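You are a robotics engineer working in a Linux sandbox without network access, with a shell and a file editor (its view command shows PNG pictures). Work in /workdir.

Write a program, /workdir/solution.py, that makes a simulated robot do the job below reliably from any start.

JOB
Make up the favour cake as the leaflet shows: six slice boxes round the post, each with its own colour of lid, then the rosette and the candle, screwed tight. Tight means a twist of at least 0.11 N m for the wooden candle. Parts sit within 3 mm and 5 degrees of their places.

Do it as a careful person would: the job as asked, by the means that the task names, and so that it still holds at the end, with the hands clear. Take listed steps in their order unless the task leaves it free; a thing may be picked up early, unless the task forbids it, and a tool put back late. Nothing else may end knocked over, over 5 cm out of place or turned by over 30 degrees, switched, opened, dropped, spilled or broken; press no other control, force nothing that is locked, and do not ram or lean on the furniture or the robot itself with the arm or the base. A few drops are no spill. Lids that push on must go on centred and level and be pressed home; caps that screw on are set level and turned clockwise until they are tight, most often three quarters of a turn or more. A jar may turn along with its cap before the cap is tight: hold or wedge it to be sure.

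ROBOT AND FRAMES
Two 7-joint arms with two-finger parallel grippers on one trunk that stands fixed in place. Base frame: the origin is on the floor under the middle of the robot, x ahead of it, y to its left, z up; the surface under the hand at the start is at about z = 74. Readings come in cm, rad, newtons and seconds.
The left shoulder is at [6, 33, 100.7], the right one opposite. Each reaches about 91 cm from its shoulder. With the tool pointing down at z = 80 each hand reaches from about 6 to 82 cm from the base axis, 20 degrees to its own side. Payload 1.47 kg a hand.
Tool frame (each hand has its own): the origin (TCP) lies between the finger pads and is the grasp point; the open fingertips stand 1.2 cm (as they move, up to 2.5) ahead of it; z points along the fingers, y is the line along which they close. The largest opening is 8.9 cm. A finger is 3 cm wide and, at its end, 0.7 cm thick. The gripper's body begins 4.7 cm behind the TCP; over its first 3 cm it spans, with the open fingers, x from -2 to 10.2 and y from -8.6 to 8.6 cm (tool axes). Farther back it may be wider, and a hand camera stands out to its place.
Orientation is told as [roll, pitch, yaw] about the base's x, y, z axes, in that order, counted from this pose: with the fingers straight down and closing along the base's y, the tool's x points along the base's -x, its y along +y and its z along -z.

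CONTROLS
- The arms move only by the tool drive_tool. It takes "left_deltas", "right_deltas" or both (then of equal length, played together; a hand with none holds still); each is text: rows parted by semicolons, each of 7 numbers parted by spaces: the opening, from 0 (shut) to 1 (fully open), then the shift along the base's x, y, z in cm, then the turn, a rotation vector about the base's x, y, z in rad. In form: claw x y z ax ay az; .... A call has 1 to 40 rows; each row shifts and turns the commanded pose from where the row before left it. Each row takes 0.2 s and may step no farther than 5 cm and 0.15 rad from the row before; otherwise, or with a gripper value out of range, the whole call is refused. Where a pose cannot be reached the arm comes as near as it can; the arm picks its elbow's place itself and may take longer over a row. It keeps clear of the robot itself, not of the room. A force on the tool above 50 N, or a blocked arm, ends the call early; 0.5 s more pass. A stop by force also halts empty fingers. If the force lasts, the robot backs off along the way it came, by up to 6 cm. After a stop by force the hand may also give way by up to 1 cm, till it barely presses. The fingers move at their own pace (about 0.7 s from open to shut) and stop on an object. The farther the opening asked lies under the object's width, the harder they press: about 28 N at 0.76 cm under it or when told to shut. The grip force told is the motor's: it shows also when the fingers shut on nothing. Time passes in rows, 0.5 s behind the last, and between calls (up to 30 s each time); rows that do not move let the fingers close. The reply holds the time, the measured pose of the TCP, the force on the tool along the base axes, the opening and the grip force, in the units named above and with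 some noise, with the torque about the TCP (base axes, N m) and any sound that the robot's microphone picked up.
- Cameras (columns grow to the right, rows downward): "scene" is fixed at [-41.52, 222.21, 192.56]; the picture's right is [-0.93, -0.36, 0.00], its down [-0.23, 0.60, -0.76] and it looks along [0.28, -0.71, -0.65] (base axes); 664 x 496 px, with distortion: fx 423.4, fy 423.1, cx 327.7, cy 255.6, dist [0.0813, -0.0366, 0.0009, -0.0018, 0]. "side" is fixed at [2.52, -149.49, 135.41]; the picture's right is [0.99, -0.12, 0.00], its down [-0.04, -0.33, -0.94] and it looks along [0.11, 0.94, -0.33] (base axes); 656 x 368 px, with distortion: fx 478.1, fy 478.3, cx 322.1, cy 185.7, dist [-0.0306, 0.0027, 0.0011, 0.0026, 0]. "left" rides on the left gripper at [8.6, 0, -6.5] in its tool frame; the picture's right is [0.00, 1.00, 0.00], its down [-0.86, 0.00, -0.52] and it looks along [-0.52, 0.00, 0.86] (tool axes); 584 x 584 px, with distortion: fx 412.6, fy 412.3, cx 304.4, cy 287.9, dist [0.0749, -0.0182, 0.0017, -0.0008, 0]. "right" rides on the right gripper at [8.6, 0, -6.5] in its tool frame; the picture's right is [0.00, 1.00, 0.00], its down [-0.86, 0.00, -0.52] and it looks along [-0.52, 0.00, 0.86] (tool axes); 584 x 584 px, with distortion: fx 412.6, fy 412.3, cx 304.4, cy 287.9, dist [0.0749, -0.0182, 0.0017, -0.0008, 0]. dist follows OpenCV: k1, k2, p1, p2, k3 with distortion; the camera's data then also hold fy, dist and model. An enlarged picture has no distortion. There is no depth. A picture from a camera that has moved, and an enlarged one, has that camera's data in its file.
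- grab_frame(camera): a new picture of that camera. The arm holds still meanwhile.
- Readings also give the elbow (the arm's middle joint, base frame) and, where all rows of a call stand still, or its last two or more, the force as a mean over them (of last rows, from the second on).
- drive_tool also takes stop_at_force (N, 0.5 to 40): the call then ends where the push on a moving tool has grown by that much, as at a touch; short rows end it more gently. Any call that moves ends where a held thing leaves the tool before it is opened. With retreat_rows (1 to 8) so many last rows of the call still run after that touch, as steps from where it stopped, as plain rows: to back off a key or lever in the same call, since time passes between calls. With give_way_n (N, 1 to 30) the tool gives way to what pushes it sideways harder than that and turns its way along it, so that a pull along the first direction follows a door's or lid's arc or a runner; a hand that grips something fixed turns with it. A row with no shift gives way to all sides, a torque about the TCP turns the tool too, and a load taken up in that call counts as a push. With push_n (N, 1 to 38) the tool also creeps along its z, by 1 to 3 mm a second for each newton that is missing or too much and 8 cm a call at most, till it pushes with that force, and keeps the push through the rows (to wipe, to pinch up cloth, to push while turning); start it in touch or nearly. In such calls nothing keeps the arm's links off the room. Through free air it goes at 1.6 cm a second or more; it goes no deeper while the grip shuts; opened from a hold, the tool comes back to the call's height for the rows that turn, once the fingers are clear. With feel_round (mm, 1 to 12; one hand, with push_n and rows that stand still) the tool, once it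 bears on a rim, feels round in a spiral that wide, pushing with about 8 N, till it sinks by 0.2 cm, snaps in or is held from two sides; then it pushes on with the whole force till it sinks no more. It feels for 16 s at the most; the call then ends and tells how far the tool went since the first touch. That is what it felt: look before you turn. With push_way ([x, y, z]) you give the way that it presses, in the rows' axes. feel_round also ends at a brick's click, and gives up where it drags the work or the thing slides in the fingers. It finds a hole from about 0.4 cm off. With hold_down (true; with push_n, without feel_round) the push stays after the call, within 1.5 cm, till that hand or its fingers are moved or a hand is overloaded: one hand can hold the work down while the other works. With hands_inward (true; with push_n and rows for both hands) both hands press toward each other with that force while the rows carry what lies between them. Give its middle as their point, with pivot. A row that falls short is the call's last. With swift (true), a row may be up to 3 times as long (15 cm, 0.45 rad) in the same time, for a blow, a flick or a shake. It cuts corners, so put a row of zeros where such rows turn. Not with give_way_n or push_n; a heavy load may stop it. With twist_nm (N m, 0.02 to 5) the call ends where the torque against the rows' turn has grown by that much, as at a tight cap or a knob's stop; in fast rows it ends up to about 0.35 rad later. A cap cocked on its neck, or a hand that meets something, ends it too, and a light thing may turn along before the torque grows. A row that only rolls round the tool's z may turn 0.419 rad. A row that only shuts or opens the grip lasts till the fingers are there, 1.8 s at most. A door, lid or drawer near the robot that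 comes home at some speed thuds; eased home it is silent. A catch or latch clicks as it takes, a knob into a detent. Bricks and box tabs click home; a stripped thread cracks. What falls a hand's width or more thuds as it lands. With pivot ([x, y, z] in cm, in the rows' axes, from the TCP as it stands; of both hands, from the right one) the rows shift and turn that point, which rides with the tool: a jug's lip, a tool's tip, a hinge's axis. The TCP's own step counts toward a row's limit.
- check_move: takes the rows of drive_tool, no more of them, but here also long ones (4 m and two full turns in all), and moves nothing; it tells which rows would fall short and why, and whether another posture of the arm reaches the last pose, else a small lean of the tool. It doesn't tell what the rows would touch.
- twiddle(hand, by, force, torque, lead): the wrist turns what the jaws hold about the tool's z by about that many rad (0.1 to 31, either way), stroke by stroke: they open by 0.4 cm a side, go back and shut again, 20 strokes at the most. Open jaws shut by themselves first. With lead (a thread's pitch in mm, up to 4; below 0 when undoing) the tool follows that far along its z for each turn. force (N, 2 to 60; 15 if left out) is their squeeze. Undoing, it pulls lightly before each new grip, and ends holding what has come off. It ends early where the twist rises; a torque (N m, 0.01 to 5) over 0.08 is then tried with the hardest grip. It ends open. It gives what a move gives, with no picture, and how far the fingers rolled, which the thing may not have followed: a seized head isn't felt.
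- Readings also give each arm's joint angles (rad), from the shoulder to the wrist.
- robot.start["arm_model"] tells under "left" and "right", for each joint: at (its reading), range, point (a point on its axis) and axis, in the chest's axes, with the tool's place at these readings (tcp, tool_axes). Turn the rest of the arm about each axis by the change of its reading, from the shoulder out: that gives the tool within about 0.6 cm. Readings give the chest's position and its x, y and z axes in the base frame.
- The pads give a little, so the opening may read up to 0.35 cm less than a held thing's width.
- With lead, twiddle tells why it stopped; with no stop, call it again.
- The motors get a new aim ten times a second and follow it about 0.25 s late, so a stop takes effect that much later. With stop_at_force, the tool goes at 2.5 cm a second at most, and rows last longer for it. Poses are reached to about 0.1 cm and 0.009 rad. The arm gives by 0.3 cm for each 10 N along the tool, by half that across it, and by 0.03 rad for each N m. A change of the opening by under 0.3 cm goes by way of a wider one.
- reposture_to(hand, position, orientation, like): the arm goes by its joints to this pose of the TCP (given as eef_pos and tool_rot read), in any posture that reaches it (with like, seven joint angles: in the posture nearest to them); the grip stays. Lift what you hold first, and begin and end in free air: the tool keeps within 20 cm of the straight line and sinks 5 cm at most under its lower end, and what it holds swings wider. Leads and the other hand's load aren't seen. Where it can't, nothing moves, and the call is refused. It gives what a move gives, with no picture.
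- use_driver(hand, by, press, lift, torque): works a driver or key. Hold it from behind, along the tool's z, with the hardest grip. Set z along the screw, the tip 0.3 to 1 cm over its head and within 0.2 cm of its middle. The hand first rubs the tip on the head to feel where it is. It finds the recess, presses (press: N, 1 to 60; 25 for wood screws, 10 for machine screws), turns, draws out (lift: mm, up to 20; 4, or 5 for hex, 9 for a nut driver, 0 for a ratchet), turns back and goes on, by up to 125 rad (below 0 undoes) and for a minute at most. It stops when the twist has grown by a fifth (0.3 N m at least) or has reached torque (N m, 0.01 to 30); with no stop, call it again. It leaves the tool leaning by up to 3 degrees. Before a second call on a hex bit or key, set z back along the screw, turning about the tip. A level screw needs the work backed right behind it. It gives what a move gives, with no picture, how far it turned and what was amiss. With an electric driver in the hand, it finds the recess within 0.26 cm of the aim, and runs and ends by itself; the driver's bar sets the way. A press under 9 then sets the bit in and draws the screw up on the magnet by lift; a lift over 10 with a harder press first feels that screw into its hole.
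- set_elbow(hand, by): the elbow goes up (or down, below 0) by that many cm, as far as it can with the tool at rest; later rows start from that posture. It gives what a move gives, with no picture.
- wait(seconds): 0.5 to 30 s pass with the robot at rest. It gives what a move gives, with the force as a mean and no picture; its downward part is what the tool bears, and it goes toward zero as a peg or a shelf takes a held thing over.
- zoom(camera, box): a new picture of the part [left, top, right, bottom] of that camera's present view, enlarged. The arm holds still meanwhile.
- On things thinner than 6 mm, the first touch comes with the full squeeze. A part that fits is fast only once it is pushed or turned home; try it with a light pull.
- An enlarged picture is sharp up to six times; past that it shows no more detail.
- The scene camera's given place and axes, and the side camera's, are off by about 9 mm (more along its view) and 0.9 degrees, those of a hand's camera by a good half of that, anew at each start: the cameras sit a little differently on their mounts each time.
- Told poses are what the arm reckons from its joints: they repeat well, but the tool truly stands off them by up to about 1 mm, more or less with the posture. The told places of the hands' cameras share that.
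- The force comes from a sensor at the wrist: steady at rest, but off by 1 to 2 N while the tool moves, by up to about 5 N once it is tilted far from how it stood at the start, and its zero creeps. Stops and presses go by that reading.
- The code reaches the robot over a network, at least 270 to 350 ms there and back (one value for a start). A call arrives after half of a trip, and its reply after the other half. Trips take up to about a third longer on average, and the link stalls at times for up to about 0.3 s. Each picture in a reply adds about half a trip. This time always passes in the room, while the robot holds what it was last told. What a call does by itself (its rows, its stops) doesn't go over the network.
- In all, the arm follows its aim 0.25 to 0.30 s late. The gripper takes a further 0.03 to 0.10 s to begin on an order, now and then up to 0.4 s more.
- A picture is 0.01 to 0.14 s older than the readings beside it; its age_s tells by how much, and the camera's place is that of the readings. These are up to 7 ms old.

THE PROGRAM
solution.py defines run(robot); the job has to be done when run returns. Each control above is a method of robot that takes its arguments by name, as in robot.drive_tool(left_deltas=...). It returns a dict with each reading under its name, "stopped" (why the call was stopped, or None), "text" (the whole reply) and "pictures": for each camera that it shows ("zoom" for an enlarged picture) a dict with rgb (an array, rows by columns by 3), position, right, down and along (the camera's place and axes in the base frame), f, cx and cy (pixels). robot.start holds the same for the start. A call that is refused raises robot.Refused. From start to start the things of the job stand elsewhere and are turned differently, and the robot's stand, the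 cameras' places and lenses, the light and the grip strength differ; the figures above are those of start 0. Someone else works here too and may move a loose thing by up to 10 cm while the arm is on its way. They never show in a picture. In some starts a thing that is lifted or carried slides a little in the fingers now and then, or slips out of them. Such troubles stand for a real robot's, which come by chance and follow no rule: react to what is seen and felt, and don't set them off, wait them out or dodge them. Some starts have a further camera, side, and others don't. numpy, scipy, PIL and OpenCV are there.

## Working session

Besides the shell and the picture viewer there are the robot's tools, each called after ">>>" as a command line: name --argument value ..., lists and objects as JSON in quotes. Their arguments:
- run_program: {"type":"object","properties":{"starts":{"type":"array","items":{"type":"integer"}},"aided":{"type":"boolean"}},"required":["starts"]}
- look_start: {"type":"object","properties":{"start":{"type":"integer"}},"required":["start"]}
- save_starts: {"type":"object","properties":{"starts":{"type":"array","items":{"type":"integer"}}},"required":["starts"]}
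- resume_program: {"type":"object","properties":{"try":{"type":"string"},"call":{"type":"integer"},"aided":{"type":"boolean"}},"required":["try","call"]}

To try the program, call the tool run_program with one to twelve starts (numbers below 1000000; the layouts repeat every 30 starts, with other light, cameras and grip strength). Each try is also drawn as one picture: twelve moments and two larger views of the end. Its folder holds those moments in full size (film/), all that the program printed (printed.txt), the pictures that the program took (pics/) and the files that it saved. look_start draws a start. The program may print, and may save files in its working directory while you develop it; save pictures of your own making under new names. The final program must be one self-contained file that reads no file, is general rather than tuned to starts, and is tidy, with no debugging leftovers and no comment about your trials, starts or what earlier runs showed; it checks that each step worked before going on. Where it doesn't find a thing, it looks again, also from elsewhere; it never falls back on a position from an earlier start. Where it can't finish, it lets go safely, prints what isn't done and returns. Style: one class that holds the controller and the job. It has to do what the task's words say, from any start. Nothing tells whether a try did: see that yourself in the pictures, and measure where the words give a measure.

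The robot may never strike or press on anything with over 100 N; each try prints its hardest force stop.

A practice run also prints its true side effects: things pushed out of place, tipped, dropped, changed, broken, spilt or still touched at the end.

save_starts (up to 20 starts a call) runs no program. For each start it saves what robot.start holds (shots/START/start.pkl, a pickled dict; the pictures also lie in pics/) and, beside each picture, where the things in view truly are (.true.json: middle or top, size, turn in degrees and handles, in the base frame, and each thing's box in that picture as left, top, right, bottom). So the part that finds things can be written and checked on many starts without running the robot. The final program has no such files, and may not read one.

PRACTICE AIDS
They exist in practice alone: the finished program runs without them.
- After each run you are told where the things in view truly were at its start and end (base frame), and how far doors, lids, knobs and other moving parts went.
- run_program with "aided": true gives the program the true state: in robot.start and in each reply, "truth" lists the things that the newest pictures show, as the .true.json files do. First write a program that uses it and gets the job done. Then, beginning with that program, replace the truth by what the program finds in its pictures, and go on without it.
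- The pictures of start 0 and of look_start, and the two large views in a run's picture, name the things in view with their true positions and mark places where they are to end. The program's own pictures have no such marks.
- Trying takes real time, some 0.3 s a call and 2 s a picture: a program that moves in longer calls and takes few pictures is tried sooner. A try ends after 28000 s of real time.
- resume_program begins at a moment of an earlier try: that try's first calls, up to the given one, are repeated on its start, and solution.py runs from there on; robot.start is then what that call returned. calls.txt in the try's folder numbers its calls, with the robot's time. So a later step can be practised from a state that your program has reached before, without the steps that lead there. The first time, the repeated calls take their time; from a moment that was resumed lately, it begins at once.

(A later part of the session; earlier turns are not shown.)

View /tmp/a.png

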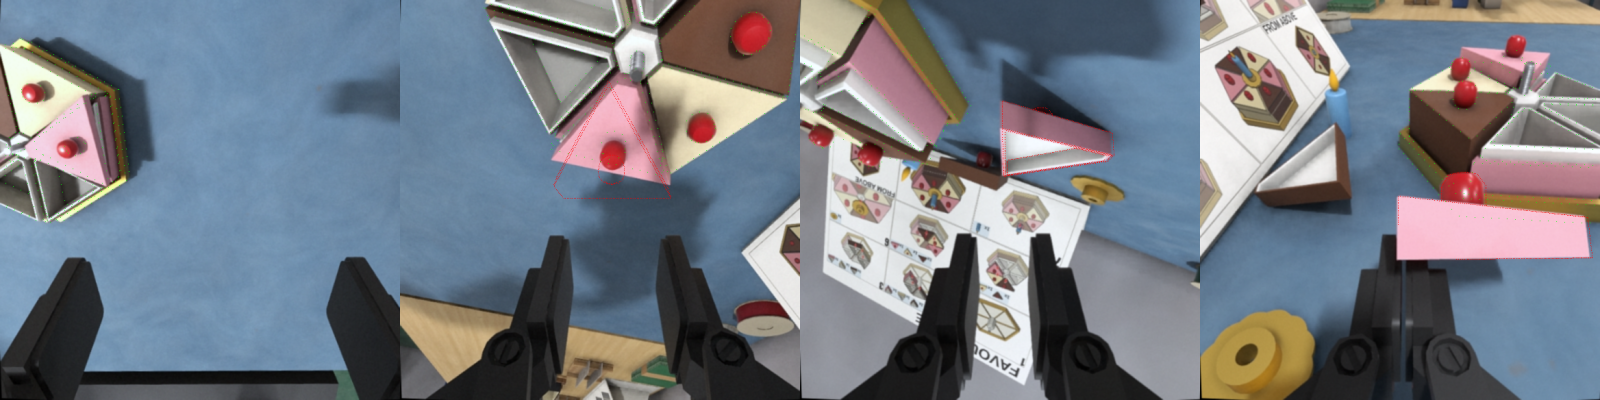

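```bash
cd /workdir; wc -l dev/src/*.py dev/src_v25/*.py; cat dev/build.sh; diff -r dev/src dev/src_v25 | head -300
```

```text
   364 dev/src/a_head.py
    24 dev/src/b_init.py
   405 dev/src/c_vision.py
   204 dev/src/d_world.py
   222 dev/src/e_motion.py
   337 dev/src/f_job.py
   108 dev/src/z_debug.py
   333 dev/src_v25/a_head.py
    24 dev/src_v25/b_init.py
   404 dev/src_v25/c_vision.py
   204 dev/src_v25/d_world.py
   221 dev/src_v25/e_motion.py
   333 dev/src_v25/f_job.py
   108 dev/src_v25/z_debug.py
  3291 total
#!/bin/sh
cd /workdir; if [ "$1" = final ]; then cat dev/src/[a-y]_*.py > solution.py; else cat dev/src/[a-z]_*.py > solution.py; fi; python -m py_compile solution.py && wc -l solution.py
diff -r dev/src/a_head.py dev/src_v25/a_head.py
40,44c40,42
< # The width that the fingers hold in each kind of grip, and the opening with which they come to it.
< HELD_WIDTH = {"box": 0.55, "lid": 1.7, "rosette": 2.35, "candle": 2.0,
<               "upturned lid": 0.25, "upturned rosette": 5.3}
< OPEN_WIDTH = {"box": 2.2, "lid": 3.6, "rosette": 4.2, "candle": 4.0,
<               "upturned lid": 2.0, "upturned rosette": 7.0}
---
> # The width that the fingers hold of each part, and the opening with which they come to it.
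> HELD_WIDTH = {"box": 0.55, "lid": 1.7, "rosette": 2.35, "candle": 2.0}
> OPEN_WIDTH = {"box": 2.2, "lid": 3.6, "rosette": 4.2, "candle": 4.0}
119,122d116
< def upturned(pose):
<     return tilt(pose) > 2.3
< 
< 
175,176c169,170
<     "lid": [(SLICE, [(-0.27, 1.2, "white"), (-0.27, 0.04, "white"), (-0.13, 0.04, "own"),
<                      (0, 0.04, "own"), (0, 1.49, "own")]),
---
>     "lid": [(SLICE, [(-0.25, 1.2, "own"), (-0.25, 0.04, "own"), (0, 0.04, "own"),
>                      (0, 1.49, "own")]),
205,207c199,201
< # How a part is pitched when it has fallen over; and the heights at which a dropped one may have
< # landed on something.
< FALLEN = {"box": np.pi / 2, "lid": -2.74, "rosette": np.pi, "candle": np.pi / 2}
---
> # How high a part's frame lies when it is on its side; and the heights at which a dropped one may
> # have landed on something.
> ON_ITS_SIDE = {"box": 3.4, "candle": 1.0}
273,274c267,269
< def grasp_sites(grip, lean):
<     """The point of the fingertips that a grip uses, and the places, yaws and costs of the grip.
---
> @lru_cache(None)
> def grasps(kind):
>     """The ways to hold a part, as poses of the tool in its frame, the plainest first.
276,277c271,272
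<     A box is held by a wall, a lid by its knob and the rosette by its hub; when upturned, the lid is
<     held by its skirt and the rosette across its rim.
---
>     A box is held by a wall, a lid by its knob and the rosette by its hub. The candle may be held
>     across as well, as it has to be when it lies.
279,302c274,287
<     slant, ramp, reach = abs(np.sin(lean)), np.clip(2.8 * lean, -1, 1), fingertip(HELD_WIDTH[grip])
<     if grip in ("box", "upturned lid"):
<         out, z = (2.345, 2 + 0.9 * slant) if grip == "box" else (2.49, 0.5 * slant - 0.9)
<         return (-1.2 * np.sin(lean), 0, reach), [
<             ((SLICE_MIDDLE + out * np.cos(wall), out * np.sin(wall), z), wall + side * np.pi / 2,
<              0.5 * bool(wall)) for wall in around(3) for side in (1, -1)]
<     if grip == "candle":
<         tip, place = (0.75 * ramp, 0, reach - 0.6 * slant ** 2), (0, 0, 1.8 + 1.55 * slant)
<     else:
<         x, z = {"lid": (1, 1.75), "rosette": (0, 0.5), "upturned rosette": (0, -1.0)}[grip]
<         tip, place = (-0.9 * ramp, 0, reach), (x, 0, z + (1.55 - 0.9 * abs(ramp)) * slant)
<     return tip, [(place, yaw, 0) for yaw in around(24)]
< 
< 
< @lru_cache(None)
< def grasps(grip):
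<     """The poses of the tool in a part's frame that make a grip, the plainest first."""
<     leans = [0, 10, 20, 30, 40, 48] + [60, 75, 90] * (grip == "candle")
<     side = np.eye(4)
<     if grip.startswith("upturned"):
<         leans, side = [32, 40, 48, 56, 64], pose_of([0, 0, 0, np.pi, 0, 0])
<     found = []
<     for lean in np.unique(np.radians([leans]) * [[1], [-1]]):
<         tip, sites = grasp_sites(grip, lean)
---
>     found, leans = [], [10, 20, 30, 40, 48] + [60, 75, 90] * (kind == "candle")
>     for lean in np.radians([0, *leans, *-np.array(leans)]):
>         slant, ramp = abs(np.sin(lean)), np.clip(2.8 * lean, -1, 1)
>         if kind == "box":
>             aside, deeper = -1.2 * np.sin(lean), 0
>             sites = [((SLICE_MIDDLE + 2.345 * np.cos(wall), 2.345 * np.sin(wall), 2 + 0.9 * slant),
>                       wall + side * np.pi / 2, 0.5 * bool(wall))
>                      for wall in around(3) for side in (1, -1)]
>         elif kind == "candle":
>             aside, deeper = 0.75 * ramp, 0.6 * slant ** 2
>             sites = [((0, 0, 1.8 + 1.55 * slant), yaw, 0) for yaw in around(24)]
>         else:
>             aside, deeper, (x, z) = -0.9 * ramp, 0, (1, 1.75) if kind == "lid" else (0, 0.5)
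>             sites = [((x, 0, z + (1.55 - abs(aside)) * slant), yaw, 0) for yaw in around(24)]
304,305c289,292
<             pose = side @ frame(place, rotation=pointing(yaw, lean)) @ inv(frame(tip))
<             found.append(Record(pose=pose, lean=abs(lean), cost=cost + 10 * abs(lean)))
---
>             rotation = pointing(yaw, lean)
>             tip = rotation @ [aside, 0, fingertip(HELD_WIDTH[kind]) - deeper]
>             found.append(Record(pose=frame(place - tip, rotation=rotation), lean=abs(lean),
>                                 cost=cost + 10 * abs(lean)))
316,317c303
<     return Record(kind=kind, colour=colour, pose=pose, mesh=part_mesh(kind), seat=None, score=0.0,
<                   grip=f"upturned {kind}" if upturned(pose) else kind)
---
>     return Record(kind=kind, colour=colour, pose=pose, mesh=part_mesh(kind), seat=None, score=0.0)
325,329d310
< def resting(kind, pose, level):
<     """A part's pose, raised or lowered till the part touches a level."""
<     return raised(pose, level + 0.03 - apply(pose, part_mesh(kind).corners)[:, 2].min())
< 
< 
332,348c313,317
<     upright = frame((0, 0, table))
<     ways = [(upright, TURNS[kind], (0, *LEDGES) if dropped else [0])]
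<     if dropped:
<         fallen = resting(kind, pose_of([0, 0, 0, 0, FALLEN[kind], 0]), table)
<         ways.append((fallen, [0] if kind == "rosette" else around(24),
<                      [0] if upturned(fallen) else (0, *LEDGES)))
<     return [([new_part(kind, raised(pose, height))], turns)
<             for pose, turns, heights in ways for height in heights]
< 
< 
< def ways_to_leave(part, spot, yaw):
<     """Poses in which to let a part go at a spot: upright, or tipped so that it falls upright."""
<     if part.grip == part.kind:
<         return [frame(spot, yaw)]
<     tip = 0.9 if part.kind == "lid" else 1.1
<     return [resting(part.kind, frame(spot, yaw) @ pose_of([0, 0, 0, *tip * axis, 0]), spot[2])
<             for axis in HEXAGON.normals]
---
>     ways = [(np.eye(4), TURNS[kind])]
>     if dropped and kind in ON_ITS_SIDE:
>         ways.append((pose_of([0, 0, ON_ITS_SIDE[kind], 0, np.pi / 2, 0]), around(24)))
>     return [([new_part(kind, raised(pose, table + height))], turns)
>             for height in (0, *LEDGES * dropped) for pose, turns in ways]
diff -r dev/src/c_vision.py dev/src_v25/c_vision.py
270c270
<         """Whether a part rests on the table alone, upright or fallen over."""
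---
>         """Whether a part rests on the table alone, upright or on its side."""
272,273c272
<         off_level = min(abs(tilt(part.pose) - abs(pitch)) for pitch in (0, FALLEN.get(part.kind, 0)))
<         return abs(lowest - self.table) < 0.2 and off_level < 0.03
---
>         return abs(lowest - self.table) < 0.2 and abs(np.sin(2 * tilt(part.pose))) < 0.06
diff -r dev/src/e_motion.py dev/src_v25/e_motion.py
26,28c26,28
<         flange = apply(pose, (0, 0, -24.7))
<         inward = SHOULDER[hand] - flange
<         wrist = flange + 7.6 * unit(inward - (inward @ pose[:3, 2]) * pose[:3, 2])
---
>         wrist = apply(pose, (0, 0, -24.7)) - SHOULDER[hand]
>         along = wrist @ pose[:3, 2]
>         reach = 64 - np.hypot(along, np.sqrt(wrist @ wrist - along ** 2) - 7.6)
30,31c30
<         return min(64 - norm(wrist - SHOULDER[hand]), wrist[2] - self.table - 9,
<                    10 * (yaw - 0.3), 10 * (2 * np.pi - 0.8 - yaw), SIDE[hand] * pose[1, 3] + 28)
---
>         return min(reach, 10 * (yaw - 0.3), 10 * (2 * np.pi - 0.8 - yaw), SIDE[hand] * pose[1, 3] + 28)
149c148
<         points = hand_points(OPEN_WIDTH[part.grip])
---
>         points = hand_points(OPEN_WIDTH[part.kind])
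161c160
<         for grasp, hand in product(grasps(part.grip), HANDS):
---
>         for grasp, hand in product(grasps(part.kind), HANDS):
201c200
<         start, holds = part.pose, self.holds(part, 1.15 if part.grip != part.kind else 0.9)
---
>         start, holds = part.pose, self.holds(part, 0.9)
203,204c202,203
<         for spot, yaw in product(spots, (0, 0.8, -0.8, 1.9, -1.9, 2.8)):
<             plan = self.plan(part, holds, ways_to_leave(part, spot, heading(start) + yaw))
---
>         for spot, yaw in product(spots, (0, 0.8, -0.8, 1.9, -1.9)):
>             plan = self.plan(part, holds, [frame(spot, heading(start) + yaw)])
207c206
<                 onward = part.grip != part.kind or self.plan(part, self.holds(part, 0.2), goals)
---
>                 onward = self.plan(part, self.holds(part, 0.2), goals)
diff -r dev/src/f_job.py dev/src_v25/f_job.py
4,5c4
<         width = HELD_WIDTH[self.held.grip]
<         return abs(self.width() - width) < min(0.3, 0.7 * width)
---
>         return abs(self.width() - HELD_WIDTH[self.held.kind]) < 0.3
14c13
<         self.grip(OPEN_WIDTH[part.grip])
---
>         self.grip(OPEN_WIDTH[part.kind])
21,22c20,21
<         if not self.holding() or part.grip != part.kind:
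<             return self.holding()
---
>         if not self.holding():
>             return False
37c36
<         self.opening[self.hand] = OPEN_WIDTH[part.grip]
---
>         self.opening[self.hand] = OPEN_WIDTH[part.kind]
71,79c70,75
<         """Stand the held part on the table; one that is left tipped has to be found anew."""
<         if not (self.travel(raised(goal, 2.5) @ self.grasp) and self.measure_held(self.look())):
<             return False
<         self.creep(raised(goal, -0.3) @ self.grasp, force=3.0, step=0.3)
<         part = self.release()
<         part.pose = goal
<         if part.grip != part.kind:
<             self.forget(part)
<         return True
---
>         """Stand the held part on the table."""
>         if self.travel(raised(goal, 2.5) @ self.grasp) and self.measure_held(self.look()):
>             self.creep(raised(goal, -0.3) @ self.grasp, force=3.0, step=0.3)
>             self.release().pose = goal
>             return True
>         return False
82c78
<         """End a carry that went wrong: set the part down if it is still held; lose track of it."""
---
>         """End a carry that went wrong: set the part down if it is still held, and lose track of it."""
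84c80
<         if self.width() > 0.1:
---
>         if self.width() > 0.3:
85a82
>             upright = heading(part.pose) + np.array([0, 0.8, -0.8])
87,88c84
<                 poses = [goal @ self.grasp for yaw in (0, 0.8, -0.8)
<                          for goal in ways_to_leave(part, spot, heading(part.pose) + yaw)]
---
>                 poses = [frame(spot, yaw) @ self.grasp for yaw in upright]
93c89
<                 if self.width() < 0.1:
---
>                 if self.width() < 0.3:
diff -r dev/src/z_debug.py dev/src_v25/z_debug.py
26c26
<         cp=lambda P:[dict(kind=p.kind,colour=p.colour,pose=p.pose.copy(),seat=p.seat,score=p.score,grip=p.grip) for p in P]
---
>         cp=lambda P:[dict(kind=p.kind,colour=p.colour,pose=p.pose.copy(),seat=p.seat,score=p.score) for p in P]
58c58
<         for p in s.known(): p.mesh=part_mesh(p.kind); p.score=getattr(p,'score',.8); p.grip=getattr(p,'grip',p.kind)
---
>         for p in s.known(): p.mesh=part_mesh(p.kind); p.score=getattr(p,'score',.8)
```

```bash
cd /workdir; cat dev/src/a_head.py dev/src/b_init.py dev/src/e_motion.py
```

```text
"""Make up the favour cake: six slice boxes, their lids, the rosette and the candle.

Lengths are in cm and angles in rad. A pose is a 4x4 matrix in the base frame. A part's own frame
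lies in the middle of its underside, and a slice's x points from its tip to its back wall. Parts
are found and measured by laying their known shapes over the hand cameras' pictures.
"""
from contextlib import suppress
from functools import lru_cache
from itertools import product
from types import SimpleNamespace as Record

import cv2
import numpy as np
from numpy.linalg import inv, norm
from scipy.optimize import least_squares
from scipy.spatial.transform import Rotation

# The robot.
HANDS = ("left", "right")
SIDE = {"left": 1, "right": -1}
SHOULDER = {"left": np.array([6, 33, 100.7]), "right": np.array([6, -33, 100.7])}
TOOL_DOWN = np.diag([-1.0, 1.0, -1.0])
CAMERA_PLACE = np.array([8.6, 0, -6.5])
CAMERA_TILT = 0.543
FULL_OPENING = 8.9
FINGER = ((0, 0.7), (1, 0.7), (1.6, 1.3), (2.8, 1.3), (3.8, 2), (5, 2), (6, 3.2), (7.5, 4.2))

# The leaflet: the colours anticlockwise from above, and the pockets in the order they are filled.
COLOURS = ("pink", "cream", "brown")
POCKET_ORDER = (1, 2, 0, 3, 4, 5)
SEAT = {"box": (4.75, 0, 0.8), "lid": (0, 0, 3.4), "rosette": (0, 0, 5.7), "candle": (0, 0, 7.8)}
STOCK = {**dict.fromkeys(product(("box", "lid"), COLOURS), 2),
         ("rosette", None): 1, ("candle", None): 1}
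PLAY = np.array([0.06, 0.06, 0, 0, 0, 0.015])
SLICE_MIDDLE = 0.787
SCREWED_DOWN = 7.1
THREAD_PITCH_MM = 1.25
TIGHT_NM = 0.11

# The width that the fingers hold in each kind of grip, and the opening with which they come to it.
HELD_WIDTH = {"box": 0.55, "lid": 1.7, "rosette": 2.35, "candle": 2.0,
              "upturned lid": 0.25, "upturned rosette": 5.3}
OPEN_WIDTH = {"box": 2.2, "lid": 3.6, "rosette": 4.2, "candle": 4.0,
              "upturned lid": 2.0, "upturned rosette": 7.0}

# The places, told from its seat, at which a part is looked at on its way in; and the last push (N).
WAY_IN = {"box": ((2.5, 0, 2.6), (0.35, 0, 1.4)), "lid": ((0.5, 0, 2.8), (0, 0, 1.7)),
          "rosette": ((0, 0, 4.4), (0, 0, 2.9)), "candle": ((0, 0, 2.4), (0, 0, 0.8))}
HOVER = 9.0
TRIES = 12

# The places that the left hand's camera surveys, and where it rests; the right hand mirrors them.
SURVEY = ((36, 44), (57, 52), (76, 42), (76, 14), (57, 18), (36, 14))
SURVEY_RANGE = 38.0
REST = (44, 54, 100)

# The middle of the part of the table that both hands reach with ease.
COMMON_GROUND = np.array([50, 0, 74])

# The views of the board that true up a camera: the swing from straight on, and the range.
BOARD_VIEWS = ((0, 36), (1.5, 23), (0, 21), (-1.5, 23), (0.8, 28), (-0.8, 28))

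# The scores from which a fit counts, and from which no better one need be sought.
GOOD_FIT, SURE_FIT = 0.56, 0.68

# Colours of the surfaces, lit from above; "own" stands for a slice's colour.
PALETTE = {
    "cloth": (91, 116, 140), "white": (215, 215, 215), "grey": (100, 100, 98),
    "pink": (215, 155, 173), "cream": (225, 216, 182), "brown": (115, 85, 72),
    "gold": (205, 173, 86), "bore": (90, 65, 25), "ochre": (200, 150, 48), "red": (175, 38, 44),
    "wax": (98, 155, 208), "steel": (150, 150, 155), "black": (30, 30, 30), "own": (190, 155, 140)}
SURFACE = {name: index for index, name in enumerate(PALETTE)}
RGB = np.array(list(PALETTE.values()), np.float32)

# The map of the table: the corner, the size of a cell, the number of cells, and its far side.
MAP_CORNER, MAP_CELL, MAP_SHAPE = np.array([0.0, -90.0]), 1.0, (120, 180)
FAR_SIDE = 65


def turn(vector):
    return Rotation.from_rotvec(vector).as_matrix()


def frame(place=(0, 0, 0), yaw=0.0, rotation=None):
    pose = np.eye(4)
    pose[:3, 3] = place
    pose[:3, :3] = turn([0, 0, yaw]) if rotation is None else rotation
    return pose


def pose_of(twist):
    return frame(twist[:3], rotation=turn(twist[3:]))


def twist_of(pose):
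    return np.r_[pose[:3, 3], Rotation.from_matrix(pose[:3, :3]).as_rotvec()]


def apply(pose, points):
    return np.asarray(points) @ pose[:3, :3].T + pose[:3, 3]


def raised(pose, height):
    return frame((0, 0, height)) @ pose


def drawn_back(pose, way):
    return pose @ frame((0, 0, -way))


def heading(pose):
    return np.arctan2(pose[1, 0], pose[0, 0])


def tilt(pose):
    return np.arccos(np.clip(pose[2, 2], -1, 1))


def upturned(pose):
    return tilt(pose) > 2.3


def wrap(angle):
    return (angle + np.pi) % (2 * np.pi) - np.pi


def unit(vectors):
    return vectors / (norm(vectors, axis=-1, keepdims=True) + 1e-12)


def pointing(yaw, lean):
    """The tool's axes when it leans in the plane of its camera and is then turned by yaw."""
    return turn([0, 0, yaw]) @ turn([0, lean, 0]) @ TOOL_DOWN


def fingertip(width):
    """How far the fingertips stand ahead of the TCP at an opening."""
    return np.sqrt(5.5 ** 2 - (width / 2 - 0.89) ** 2) - 3.0


def square(size):
    return np.ones((size, size), np.uint8)


def tone(rgb):
    """Two colour ratios, which shading leaves alone, and a small measure of brightness."""
    logs = np.log(rgb + 4)
    return np.stack([logs[..., 0] - logs[..., 1], logs[..., 2] - logs[..., 1],
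                     logs.sum(-1) / 12], -1)


def outline(angles, offsets=0.0, centre=0.0, lobes=1.0):
    """A polygon given by its sides, with the way in which its corners move as it is grown."""
    normals = np.c_[np.cos(angles), np.sin(angles)]
    offsets = offsets + centre * normals[:, 0]
    meet = inv(np.stack([normals, np.roll(normals, -1, 0)], 1))
    corners = np.einsum("nij,nj->ni", meet, np.c_[offsets, np.roll(offsets, -1)])
    return Record(normals=normals, offsets=offsets, corners=corners,
                  growth=meet.sum(2) * np.reshape(lobes, (-1, 1)))


def around(count):
    return np.arange(count) * 2 * np.pi / count


SLICE = outline(np.radians([0, 120, 180, 240]), np.array([3.4, 2.22, 3.4, 2.22]))
HEXAGON, ROUND, KNOB = outline(around(6)), outline(around(20)), outline(around(14), centre=1.0)
LOBED = outline(around(48), lobes=np.tile([1, 0.984, 0.945, 0.984], 12))

# Each part as outlines swept through rings of (growth, height, surface up to the next ring).
SHAPES = {
    "box": [(SLICE, [(0, 0.07, "own"), (0, 3.39, "own"), (-0.31, 3.39, "white"),
                     (-0.31, 4.2, "white"), (-0.41, 4.39, "white"), (-0.57, 4.39, "grey"),
                     (-0.55, 0.3, "grey")])],
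    "lid": [(SLICE, [(-0.27, 1.2, "white"), (-0.27, 0.04, "white"), (-0.13, 0.04, "own"),
                     (0, 0.04, "own"), (0, 1.49, "own")]),
            (KNOB, [(0.58, 1.5, "red"), (0.82, 1.85, "red"), (0.84, 2.78, "red"),
                    (0.6, 3.17, "red")])],
    "rosette": [(LOBED, [(2.7, 0, "gold"), (2.7, 0.3, "gold")]),
                (ROUND, [(1.19, 0.3, "ochre"), (1.19, 1.4, "gold"), (0.45, 1.4, "bore"),
                         (0.45, 0.35, "bore")])],
    "candle": [(ROUND, [(0.99, 0, "wax"), (0.99, 4.47, "wax"), (0.88, 4.6, "wax")]),
               (ROUND, [(0.19, 4.6, "ochre"), (0.445, 5.25, "ochre"), (0.33, 5.9, "ochre"),
                        (0.06, 6.6, "ochre")])],
    "board": [(HEXAGON, [(8.95, 0.05, "gold"), (8.95, 1.75, "gold"), (8.45, 1.75, "gold"),
                         (8.24, 1.42, "gold"), (8.24, 0.82, "white")]),
              (HEXAGON, [(1.26, 0.82, "white"), (1.26, 5.35, "white"), (1.04, 5.7, "white")]),
              (ROUND, [(0.38, 5.7, "steel"), (0.37, 8.1, "steel")])]}

# The room that each part takes up, as prisms of (outline, inner growth, outer growth, height).
BULK = {
    "box": [(SLICE, -0.54, 0, 4.4), (SLICE, -9, 0, 0.4)],
    "lid": [(SLICE, -9, 0, 1.5), (KNOB, -9, 0.85, 3.2)],
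    "rosette": [(ROUND, -9, 2.7, 0.3), (ROUND, -9, 1.2, 1.4)],
    "candle": [(ROUND, -9, 1.0, 4.6), (ROUND, -9, 0.45, 6.6)],
    "board": [(HEXAGON, 8.24, 8.95, 1.75), (HEXAGON, -9, 8.95, 0.8), (HEXAGON, -9, 1.25, 5.7),
              (ROUND, -9, 0.4, 8.1)]}

# The turns at which a part is looked for, and its point that stands out from the cloth.
TURNS = {"box": around(24), "lid": around(24), "rosette": [0], "candle": [0],
         "board": around(36)[:6]}
MARK = {"box": (SLICE_MIDDLE, 0, 2.5), "lid": (SLICE_MIDDLE, 0, 1.2), "rosette": (0, 0, 0.3),
        "candle": (0, 0, 5.4), "board": (0, 0, 1)}

# How a part is pitched when it has fallen over; and the heights at which a dropped one may have
# landed on something.
FALLEN = {"box": np.pi / 2, "lid": -2.74, "rosette": np.pi, "candle": np.pi / 2}
LEDGES = (1.5, 4.0, 6.5)


def mesh_of(sweeps):
    """Faces and edges of solids, each given as rings of corners and the surface of each band."""
    quads, normals, surfaces, ends, sides = [], [], [], [], []
    for rings, bands in sweeps:
        caps = [np.broadcast_to(ring.mean(0), ring.shape) for ring in (rings[0], rings[-1])]
        grid = np.array([caps[0], *rings, caps[1]])
        ahead = np.roll(grid, -1, 1)
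        index = sum(map(len, quads)) + np.arange(grid[1:, :, 0].size).reshape(len(grid) - 1, -1)
        quads.append(np.stack([grid[:-1], ahead[:-1], ahead[1:], grid[1:]], 2).reshape(-1, 4, 3))
        normals.append(unit(np.cross(ahead[1:] - grid[:-1], grid[1:] - ahead[:-1])).reshape(-1, 3))
        surfaces.append(np.repeat([SURFACE[band] for band in bands[:1] + bands], grid.shape[1]))
        ends += [np.stack([grid[1:-1], ahead[1:-1]], 2), np.stack([grid[1:-2], grid[2:-1]], 2)]
        sides += [np.stack([index[:-1], index[1:]], 2),
                  np.stack([index[1:-1], np.roll(index[1:-1], 1, 1)], 2)]
    quads, normals, surfaces = (np.concatenate(rows) for rows in (quads, normals, surfaces))
    ends = np.concatenate([end.reshape(-1, 2, 3) for end in ends])
    sides = np.concatenate([side.reshape(-1, 2) for side in sides])
    sharp = ((normals[sides].prod(1).sum(1) < 0.75)
             | (surfaces[sides[:, 0]] != surfaces[sides[:, 1]]))
    corners = quads.reshape(-1, 3)
    centre = (corners.min(0) + corners.max(0)) / 2
    along = [start + np.linspace(0, 1, int(norm(end - start) / 0.6) + 2)[:, None] * (end - start)
             for start, end in ends]
    along = np.concatenate(along)
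    points = along[np.unique(np.round(along / 0.6), axis=0, return_index=True)[1]]
    return Record(quads=quads, normals=normals, surfaces=surfaces, ends=ends, sides=sides,
                  sharp=sharp, centre=centre, radius=norm(corners - centre, axis=1).max(),
                  corners=np.unique(corners, axis=0), points=points)


@lru_cache(None)
def part_mesh(kind):
    return mesh_of([([np.c_[shape.corners + size * shape.growth, np.full(len(shape.corners), z)]
                      for size, z, _ in rings], [surface for _, _, surface in rings])
                    for shape, rings in SHAPES[kind]])


@lru_cache(None)
def finger_mesh(width):
    """The two fingers in the tool's frame, a little oversize, to tell what they hide."""
    sweeps = []
    for side in (1, -1):
        rings = [side * np.array([[1.7, -0.1, 0], [1.7, thick + 0.2, 0], [-1.7, thick + 0.2, 0],
                                  [-1.7, -0.1, 0]])
                 + [0, side * width / 2, fingertip(width) + 0.15 - back]
                 for back, thick in FINGER[::-1]]
        sweeps.append((rings, ["black"] * len(rings)))
    return mesh_of(sweeps)


@lru_cache(None)
def hand_points(width):
    """Points on the fingers, the gripper's body, the wrist and the camera, in the tool's frame."""
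    fingers = [(x, side * (width / 2 + y), fingertip(width) - back) for back, thick in FINGER
               for x in (-1.55, -0.8, 0, 0.8, 1.55) for y in (0, thick) for side in (1, -1)]
    body = [(x, y, z) for z, half in ((-4.7, 2.8), (-9, 3.5), (-15, 4.5), (-22, 5.5))
            for x in (-half, 0, half) for y in (-5.5, -2.5, 0, 2.5, 5.5)]
    camera = [(x, y, z) for x, z in ((7.3, -7), (9.8, -5.6), (11.2, -8), (9, -9.5), (6, -10.5))
              for y in (-1.4, 1.4)]
    return np.array(fingers + body + camera)


def grasp_sites(grip, lean):
    """The point of the fingertips that a grip uses, and the places, yaws and costs of the grip.

    A box is held by a wall, a lid by its knob and the rosette by its hub; when upturned, the lid is
    held by its skirt and the rosette across its rim.
    """
    slant, ramp, reach = abs(np.sin(lean)), np.clip(2.8 * lean, -1, 1), fingertip(HELD_WIDTH[grip])
    if grip in ("box", "upturned lid"):
        out, z = (2.345, 2 + 0.9 * slant) if grip == "box" else (2.49, 0.5 * slant - 0.9)
        return (-1.2 * np.sin(lean), 0, reach), [
            ((SLICE_MIDDLE + out * np.cos(wall), out * np.sin(wall), z), wall + side * np.pi / 2,
             0.5 * bool(wall)) for wall in around(3) for side in (1, -1)]
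    if grip == "candle":
        tip, place = (0.75 * ramp, 0, reach - 0.6 * slant ** 2), (0, 0, 1.8 + 1.55 * slant)
    else:
        x, z = {"lid": (1, 1.75), "rosette": (0, 0.5), "upturned rosette": (0, -1.0)}[grip]
        tip, place = (-0.9 * ramp, 0, reach), (x, 0, z + (1.55 - 0.9 * abs(ramp)) * slant)
    return tip, [(place, yaw, 0) for yaw in around(24)]


@lru_cache(None)
def grasps(grip):
    """The poses of the tool in a part's frame that make a grip, the plainest first."""
    leans = [0, 10, 20, 30, 40, 48] + [60, 75, 90] * (grip == "candle")
    side = np.eye(4)
    if grip.startswith("upturned"):
        leans, side = [32, 40, 48, 56, 64], pose_of([0, 0, 0, np.pi, 0, 0])
    found = []
    for lean in np.unique(np.radians([leans]) * [[1], [-1]]):
        tip, sites = grasp_sites(grip, lean)
        for place, yaw, cost in sites:
            pose = side @ frame(place, rotation=pointing(yaw, lean)) @ inv(frame(tip))
            found.append(Record(pose=pose, lean=abs(lean), cost=cost + 10 * abs(lean)))
    return sorted(found, key=lambda grasp: grasp.cost)


def new_step(kind, pocket=None):
    colour = None if pocket is None else COLOURS[pocket % 3]
    name = f"the {colour} {kind} of slice {pocket + 1}" if colour else f"the {kind}"
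    return Record(kind=kind, colour=colour, pocket=pocket, name=name, part=None, tries=0)


def new_part(kind, pose, colour=None):
    return Record(kind=kind, colour=colour, pose=pose, mesh=part_mesh(kind), seat=None, score=0.0,
                  grip=f"upturned {kind}" if upturned(pose) else kind)


def shifted(parts, motion):
    """Copies of the parts, moved together."""
    return [Record(**{**vars(part), "pose": motion @ part.pose}) for part in parts]


def resting(kind, pose, level):
    """A part's pose, raised or lowered till the part touches a level."""
    return raised(pose, level + 0.03 - apply(pose, part_mesh(kind).corners)[:, 2].min())


def ways_to_lie(kind, table, dropped):
    """Models of a part upright on the table and, if it may have been dropped, lying anyhow."""
    upright = frame((0, 0, table))
    ways = [(upright, TURNS[kind], (0, *LEDGES) if dropped else [0])]
    if dropped:
        fallen = resting(kind, pose_of([0, 0, 0, 0, FALLEN[kind], 0]), table)
        ways.append((fallen, [0] if kind == "rosette" else around(24),
                     [0] if upturned(fallen) else (0, *LEDGES)))
    return [([new_part(kind, raised(pose, height))], turns)
            for pose, turns, heights in ways for height in heights]


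def ways_to_leave(part, spot, yaw):
    """Poses in which to let a part go at a spot: upright, or tipped so that it falls upright."""
    if part.grip == part.kind:
        return [frame(spot, yaw)]
    tip = 0.9 if part.kind == "lid" else 1.1
    return [resting(part.kind, frame(spot, yaw) @ pose_of([0, 0, 0, *tip * axis, 0]), spot[2])
            for axis in HEXAGON.normals]


def middle(part):
    return apply(part.pose, part.mesh.centre)


def distance(part, points):
    """How far each point is from a part; below zero inside it."""
    local = apply(inv(part.pose), points)
    gaps = []
    for shape, inner, outer, height in BULK[part.kind]:
        size = (local[:, :2] @ shape.normals.T - shape.offsets).max(1)
        gaps.append(np.max([inner - size, size - outer, local[:, 2] - height, -local[:, 2]], 0))
    return np.min(gaps, 0)


class CakeMaker:
    """The controller of both arms, and the job."""

    def __init__(self, robot):
        self.robot = robot
        self.state = robot.start
        self.random = np.random.default_rng(0)
        self.opening = {hand: FULL_OPENING for hand in HANDS}
        self.camera_error = {hand: np.eye(4) for hand in HANDS}
        self.colour_gain = {}
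        self.table = 74.0
        self.heights = np.zeros(MAP_SHAPE)
        self.free = np.zeros(MAP_SHAPE, bool)
        self.cake = []
        self.loose = []
        self.held = None
        self.grasp = None
        self.hand = HANDS[0]
        self.steps = [new_step(kind, pocket) for kind in ("box", "lid") for pocket in POCKET_ORDER]
        self.steps += [new_step("rosette"), new_step("candle")]
        self.failed = []
        self.false_leads = []
        self.tight = False

    # ---------------------------------------------------------------- moving

    def reading(self, name):
        return self.state[f"{self.hand}_{name}"]

    def width(self):
        return self.reading("grip_width")

    def tool(self):
        rotation = Rotation.from_euler("xyz", self.reading("tool_rot")).as_matrix()
        return frame(self.reading("eef_pos"), rotation=rotation @ TOOL_DOWN)

    @staticmethod
    def bearing(hand, place):
        return np.arctan2(*(place - SHOULDER[hand])[1::-1])

    def coordinates(self, hand, pose, roll=0.0):
        """A pose as place, lean and yaw, with the yaw counted the way that the wrist can turn."""
        rotation = pose[:3, :3] @ TOOL_DOWN
        lean = unit(np.array([-rotation[1, 2], rotation[0, 2], 0])) * tilt(rotation)
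        usual = self.bearing(hand, pose[:3, 3]) + SIDE[hand] * (np.pi + roll - 0.25)
        return np.r_[pose[:3, 3], lean[:2], usual + wrap(heading(turn(-lean) @ rotation) - usual)]

    def slack(self, hand, pose):
        """How far a pose is within the arm's reach and the wrist's range; below zero if outside."""
        flange = apply(pose, (0, 0, -24.7))
        inward = SHOULDER[hand] - flange
        wrist = flange + 7.6 * unit(inward - (inward @ pose[:3, 2]) * pose[:3, 2])
        yaw = SIDE[hand] * (self.coordinates(hand, pose)[5] - self.bearing(hand, pose[:3, 3]))
        return min(64 - norm(wrist - SHOULDER[hand]), wrist[2] - self.table - 9,
                   10 * (yaw - 0.3), 10 * (2 * np.pi - 0.8 - yaw), SIDE[hand] * pose[1, 3] + 28)

    def poses_along(self, path, step, swing=0.14):
        """The poses from the tool's present one through those of a path, in even steps."""
        marks = [self.coordinates(self.hand, self.tool(), self.reading("joint angles")[6])]
        for pose in path:
            start, end = marks[-1], self.coordinates(self.hand, pose)
            way = end - start
            count = int(max(norm(way[:3]) / step, (norm(way[3:5]) + abs(way[5])) / swing) + 0.98)
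            marks += list(np.linspace(start, end, count + 1)[1:])
        marks = np.array(marks)
        poses = np.tile(np.eye(4), (len(marks), 1, 1))
        poses[:, :3, 3] = marks[:, :3]
        poses[:, :3, :3] = (turn(np.c_[marks[:, 3:5], np.zeros(len(marks))])
                            @ turn(marks[:, 5:] * [0, 0, 1]) @ TOOL_DOWN)
        return poses

    def drive(self, rows, **options):
        """Send rows to the working hand; tell why they were stopped, if they were."""
        claw = self.opening[self.hand] / FULL_OPENING
        for first in range(0, len(rows), 40):
            text = "; ".join(" ".join(f"{value:.5f}" for value in (claw, *row))
                             for row in rows[first:first + 40])
            self.state = self.robot.drive_tool(**{f"{self.hand}_deltas": text}, **options)
            if self.held:
                self.held.pose = self.tool() @ inv(self.grasp)
            if self.state["stopped"]:
                break
        return self.state["stopped"]

    def move(self, *path, step=4.0, **options):
        """Move along a path; tell whether the tool got to its end."""
        for _ in range(1 if options else 3):
            poses = self.poses_along(path, step)
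            turns = Rotation.from_matrix(poses[1:, :3, :3] @ poses[:-1, :3, :3].transpose(0, 2, 1)
                                         ).as_rotvec() if len(poses) > 1 else np.zeros((0, 3))
            if self.drive([*np.c_[np.diff(poses[:, :3, 3], axis=0), turns], np.zeros(6)], **options):
                return False
            miss, path = twist_of(inv(path[-1]) @ self.tool()), path[-1:]
            if norm(miss[:3]) < 0.13 and norm(miss[3:]) < 0.012 or norm(miss[:3]) > 3:
                break
        return norm(miss[:3]) < 0.3 and norm(miss[3:]) < 0.03

    def creep(self, *path, force=4.0, step=0.5):
        """Move slowly and stop at a touch; tell whether the tool got to the end untouched."""
        return self.move(*path, step=step, stop_at_force=force)

    def grip(self, opening):
        self.opening[self.hand] = opening
        self.drive([np.zeros(6)] * 2)

    def clearance(self, points, parts):
        """The least gap from the points to the parts, the table and what else stands on it."""
        x, y = np.clip((points[:, :2] - MAP_CORNER) // MAP_CELL, 0, np.array(MAP_SHAPE) - 1).astype(int).T
        above = points[:, 2] - self.table
        least = np.where(self.heights[x, y] > 0, above - self.heights[x, y], 3 * above).min()
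        for part in parts:
            near = ((points - middle(part)) ** 2).sum(1) < (part.mesh.radius + 3) ** 2
            if near.any():
                least = min(least, distance(part, points[near]).min())
        return least

    def travel(self, goal):
        """Go to a pose by the lowest way that is clear, nearer to the robot if need be."""
        start, parts = self.tool(), self.known(self.held)
        points = np.r_[hand_points(round(self.width(), 1)),
                       hand_points(round(self.opening[self.hand] or self.width(), 1))]
        if self.held:
            points = np.r_[points, apply(inv(self.grasp), self.held.mesh.points)]
        best = (-np.inf, None)
        for rise, back in sorted(product(range(0, 30), (0, 10, 20)), key=lambda way: way[0] + 0.7 * way[1]):
            level = min(start[2, 3], goal[2, 3]) + rise
            first, last = (raised(pose, max(0, level - pose[2, 3])) for pose in (start, goal))
            inner = [frame((-np.clip(pose[0, 3] - 40, 0, back), 0, 0)) @ pose for pose in (first, last)]
            path = [first, *inner, last]
            poses = self.poses_along(path, 1.5, 0.12)
            poses = poses[np.argmax(poses[:, 2, 3] > first[2, 3] - 0.05):]
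            swept = points @ poses[:, :3, :3].transpose(0, 2, 1) + poses[:, None, :3, 3]
            gap = self.clearance(swept.reshape(-1, 3), parts)
            if gap > best[0] + 0.05 and min(self.slack(self.hand, pose) for pose in (first, last)) > min(
                    -1, self.slack(self.hand, start) - 1):
                best = (gap, path)
                if gap > 1.5:
                    break
        return best[0] > 0.3 and self.move(*best[1], goal, step=3.0 if self.held else 4.5)

    def wound_up(self, limit):
        """Whether the upper arm has rolled so far that the shoulder may run out of range."""
        return abs(self.reading("joint angles")[2]) > limit

    def rest(self):
        """Take the working hand out of the way, with its arm in an easy posture."""
        self.opening[self.hand] = FULL_OPENING
        place = np.array(REST) * [1, SIDE[self.hand], 1]
        bearing = self.bearing(self.hand, place)
        arrived = self.travel(frame(place, rotation=pointing(bearing + np.pi, 0)))
        if not arrived:
            self.withdraw()
        if (self.wound_up(0.6) or not arrived) and self.tool()[2, 3] > self.table + 18:
            with suppress(self.robot.Refused):
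                self.state = self.robot.reposture_to(
                    hand=self.hand, position=place.tolist(),
                    orientation=[0, 0, wrap(bearing + np.pi)],
                    like=[-SIDE[self.hand] * bearing, 0, 0, 2.1, 0, 1.2, 0])

    def take_over(self, hand):
        """Make this the working hand, with the other one out of its way."""
        if hand != self.hand or self.wound_up(1.0):
            self.rest()
            self.hand = hand

    # ---------------------------------------------------------------- planning

    def margin(self, hand, part, pose):
        """How safely a hand can come to a pose and leave it again; below zero if it cannot."""
        slack = min(self.slack(hand, near) for near in (pose, raised(pose, 7), drawn_back(pose, 5)))
        if slack < 0:
            return slack
        points = hand_points(OPEN_WIDTH[part.grip])
        swept = np.concatenate([apply(pose, points - [0, 0, back]) for back in (0, 0.7, 3, 6)])
        return min(slack / 3 + 0.1, self.clearance(swept, self.known(part)) - 0.3, 1.2)

    def misgiving(self, hand, pose):
        """The cost of sending a hand to a pose like one at which it has failed before."""
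        return sum(3 * np.exp(-0.3 * ((pose - failed) ** 2).sum())
                   for other, failed in self.failed if other == hand)

    def holds(self, part, most_lean=np.pi):
        """The hands and grasps with which a part can be taken where it lies, the best first."""
        found = []
        for grasp, hand in product(grasps(part.grip), HANDS):
            start = part.pose @ grasp.pose
            margin = self.margin(hand, part, start) if grasp.lean <= most_lean else -1
            if margin >= 0:
                cost = (grasp.cost + 0.01 * norm(start[:3, 3] - SHOULDER[hand]) + 1.2 - margin
                        + 0.2 * (hand != self.hand) + self.misgiving(hand, start))
                found.append(Record(hand=hand, grasp=grasp.pose, start=start, cost=cost))
        return sorted(found, key=lambda hold: hold.cost)

    def plan(self, part, holds, goals):
        """The best of these holds, and the goal, to take a part to one of the goals; or None."""
        best = Record(cost=np.inf)
        for hold, goal in product(holds, goals):
            if hold.cost > best.cost:
                break
            hand, end = hold.hand, goal @ hold.grasp
            way = self.coordinates(hand, end) - self.coordinates(hand, hold.start)
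            cost = hold.cost + 0.15 * abs(way[5]) + 0.03 * norm(way[:3]) + self.misgiving(hand, end)
            if cost < best.cost:
                way_in = goal @ frame(WAY_IN[part.kind][0]) @ hold.grasp
                margin = min(self.margin(hand, part, end), self.slack(hand, way_in))
                if margin >= 0 and cost + 1.2 - margin < best.cost:
                    best = Record(part=part, hand=hand, grasp=hold.grasp, goal=goal, stopover=False,
                                  cost=cost + 1.2 - margin)
        return best if best.cost < np.inf else None

    def free_spots(self, part, near):
        """Open places on the cloth where a part could stand, those near a point first."""
        room = cv2.distanceTransform((self.heights == 0).astype(np.uint8), cv2.DIST_L2, 5) * MAP_CELL
        spots = []
        for x, y in product(range(32, 68, 3), range(-48, 49, 3)):
            spot = np.array([x, y, self.table])
            gap = min([room[tuple(((spot[:2] - MAP_CORNER) // MAP_CELL).astype(int))]] + [
                norm(spot - middle(other)) - other.mesh.radius for other in self.known(part)])
            if gap > part.mesh.radius + 1:
                spots.append((norm(spot - near) - 2 * min(gap - part.mesh.radius, 4), x, y))
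        return [np.array([x, y, self.table]) for _, x, y in sorted(spots)]

    def plan_stopover(self, part, goals):
        """A plan that stands a part where it can be grasped afresh for one of the goals."""
        start, holds = part.pose, self.holds(part, 1.15 if part.grip != part.kind else 0.9)
        spots = self.free_spots(part, start[:3, 3])[:6] + self.free_spots(part, COMMON_GROUND)[:30]
        for spot, yaw in product(spots, (0, 0.8, -0.8, 1.9, -1.9, 2.8)):
            plan = self.plan(part, holds, ways_to_leave(part, spot, heading(start) + yaw))
            if plan:
                part.pose, plan.stopover = plan.goal, True
                onward = part.grip != part.kind or self.plan(part, self.holds(part, 0.2), goals)
                part.pose = start
                if onward:
                    return plan
        return None

    def choose(self, parts, goals):
        """The best plan for one of the parts: straight there, else by a stopover, else leaning far."""
        for planner in (lambda part: self.plan(part, self.holds(part, 0.36), goals),
                        lambda part: self.plan_stopover(part, goals),
                        lambda part: self.plan(part, self.holds(part), goals)):
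            plans = [plan for plan in map(planner, parts) if plan]
            if plans:
                return min(plans, key=lambda plan: plan.cost)
        return None
```

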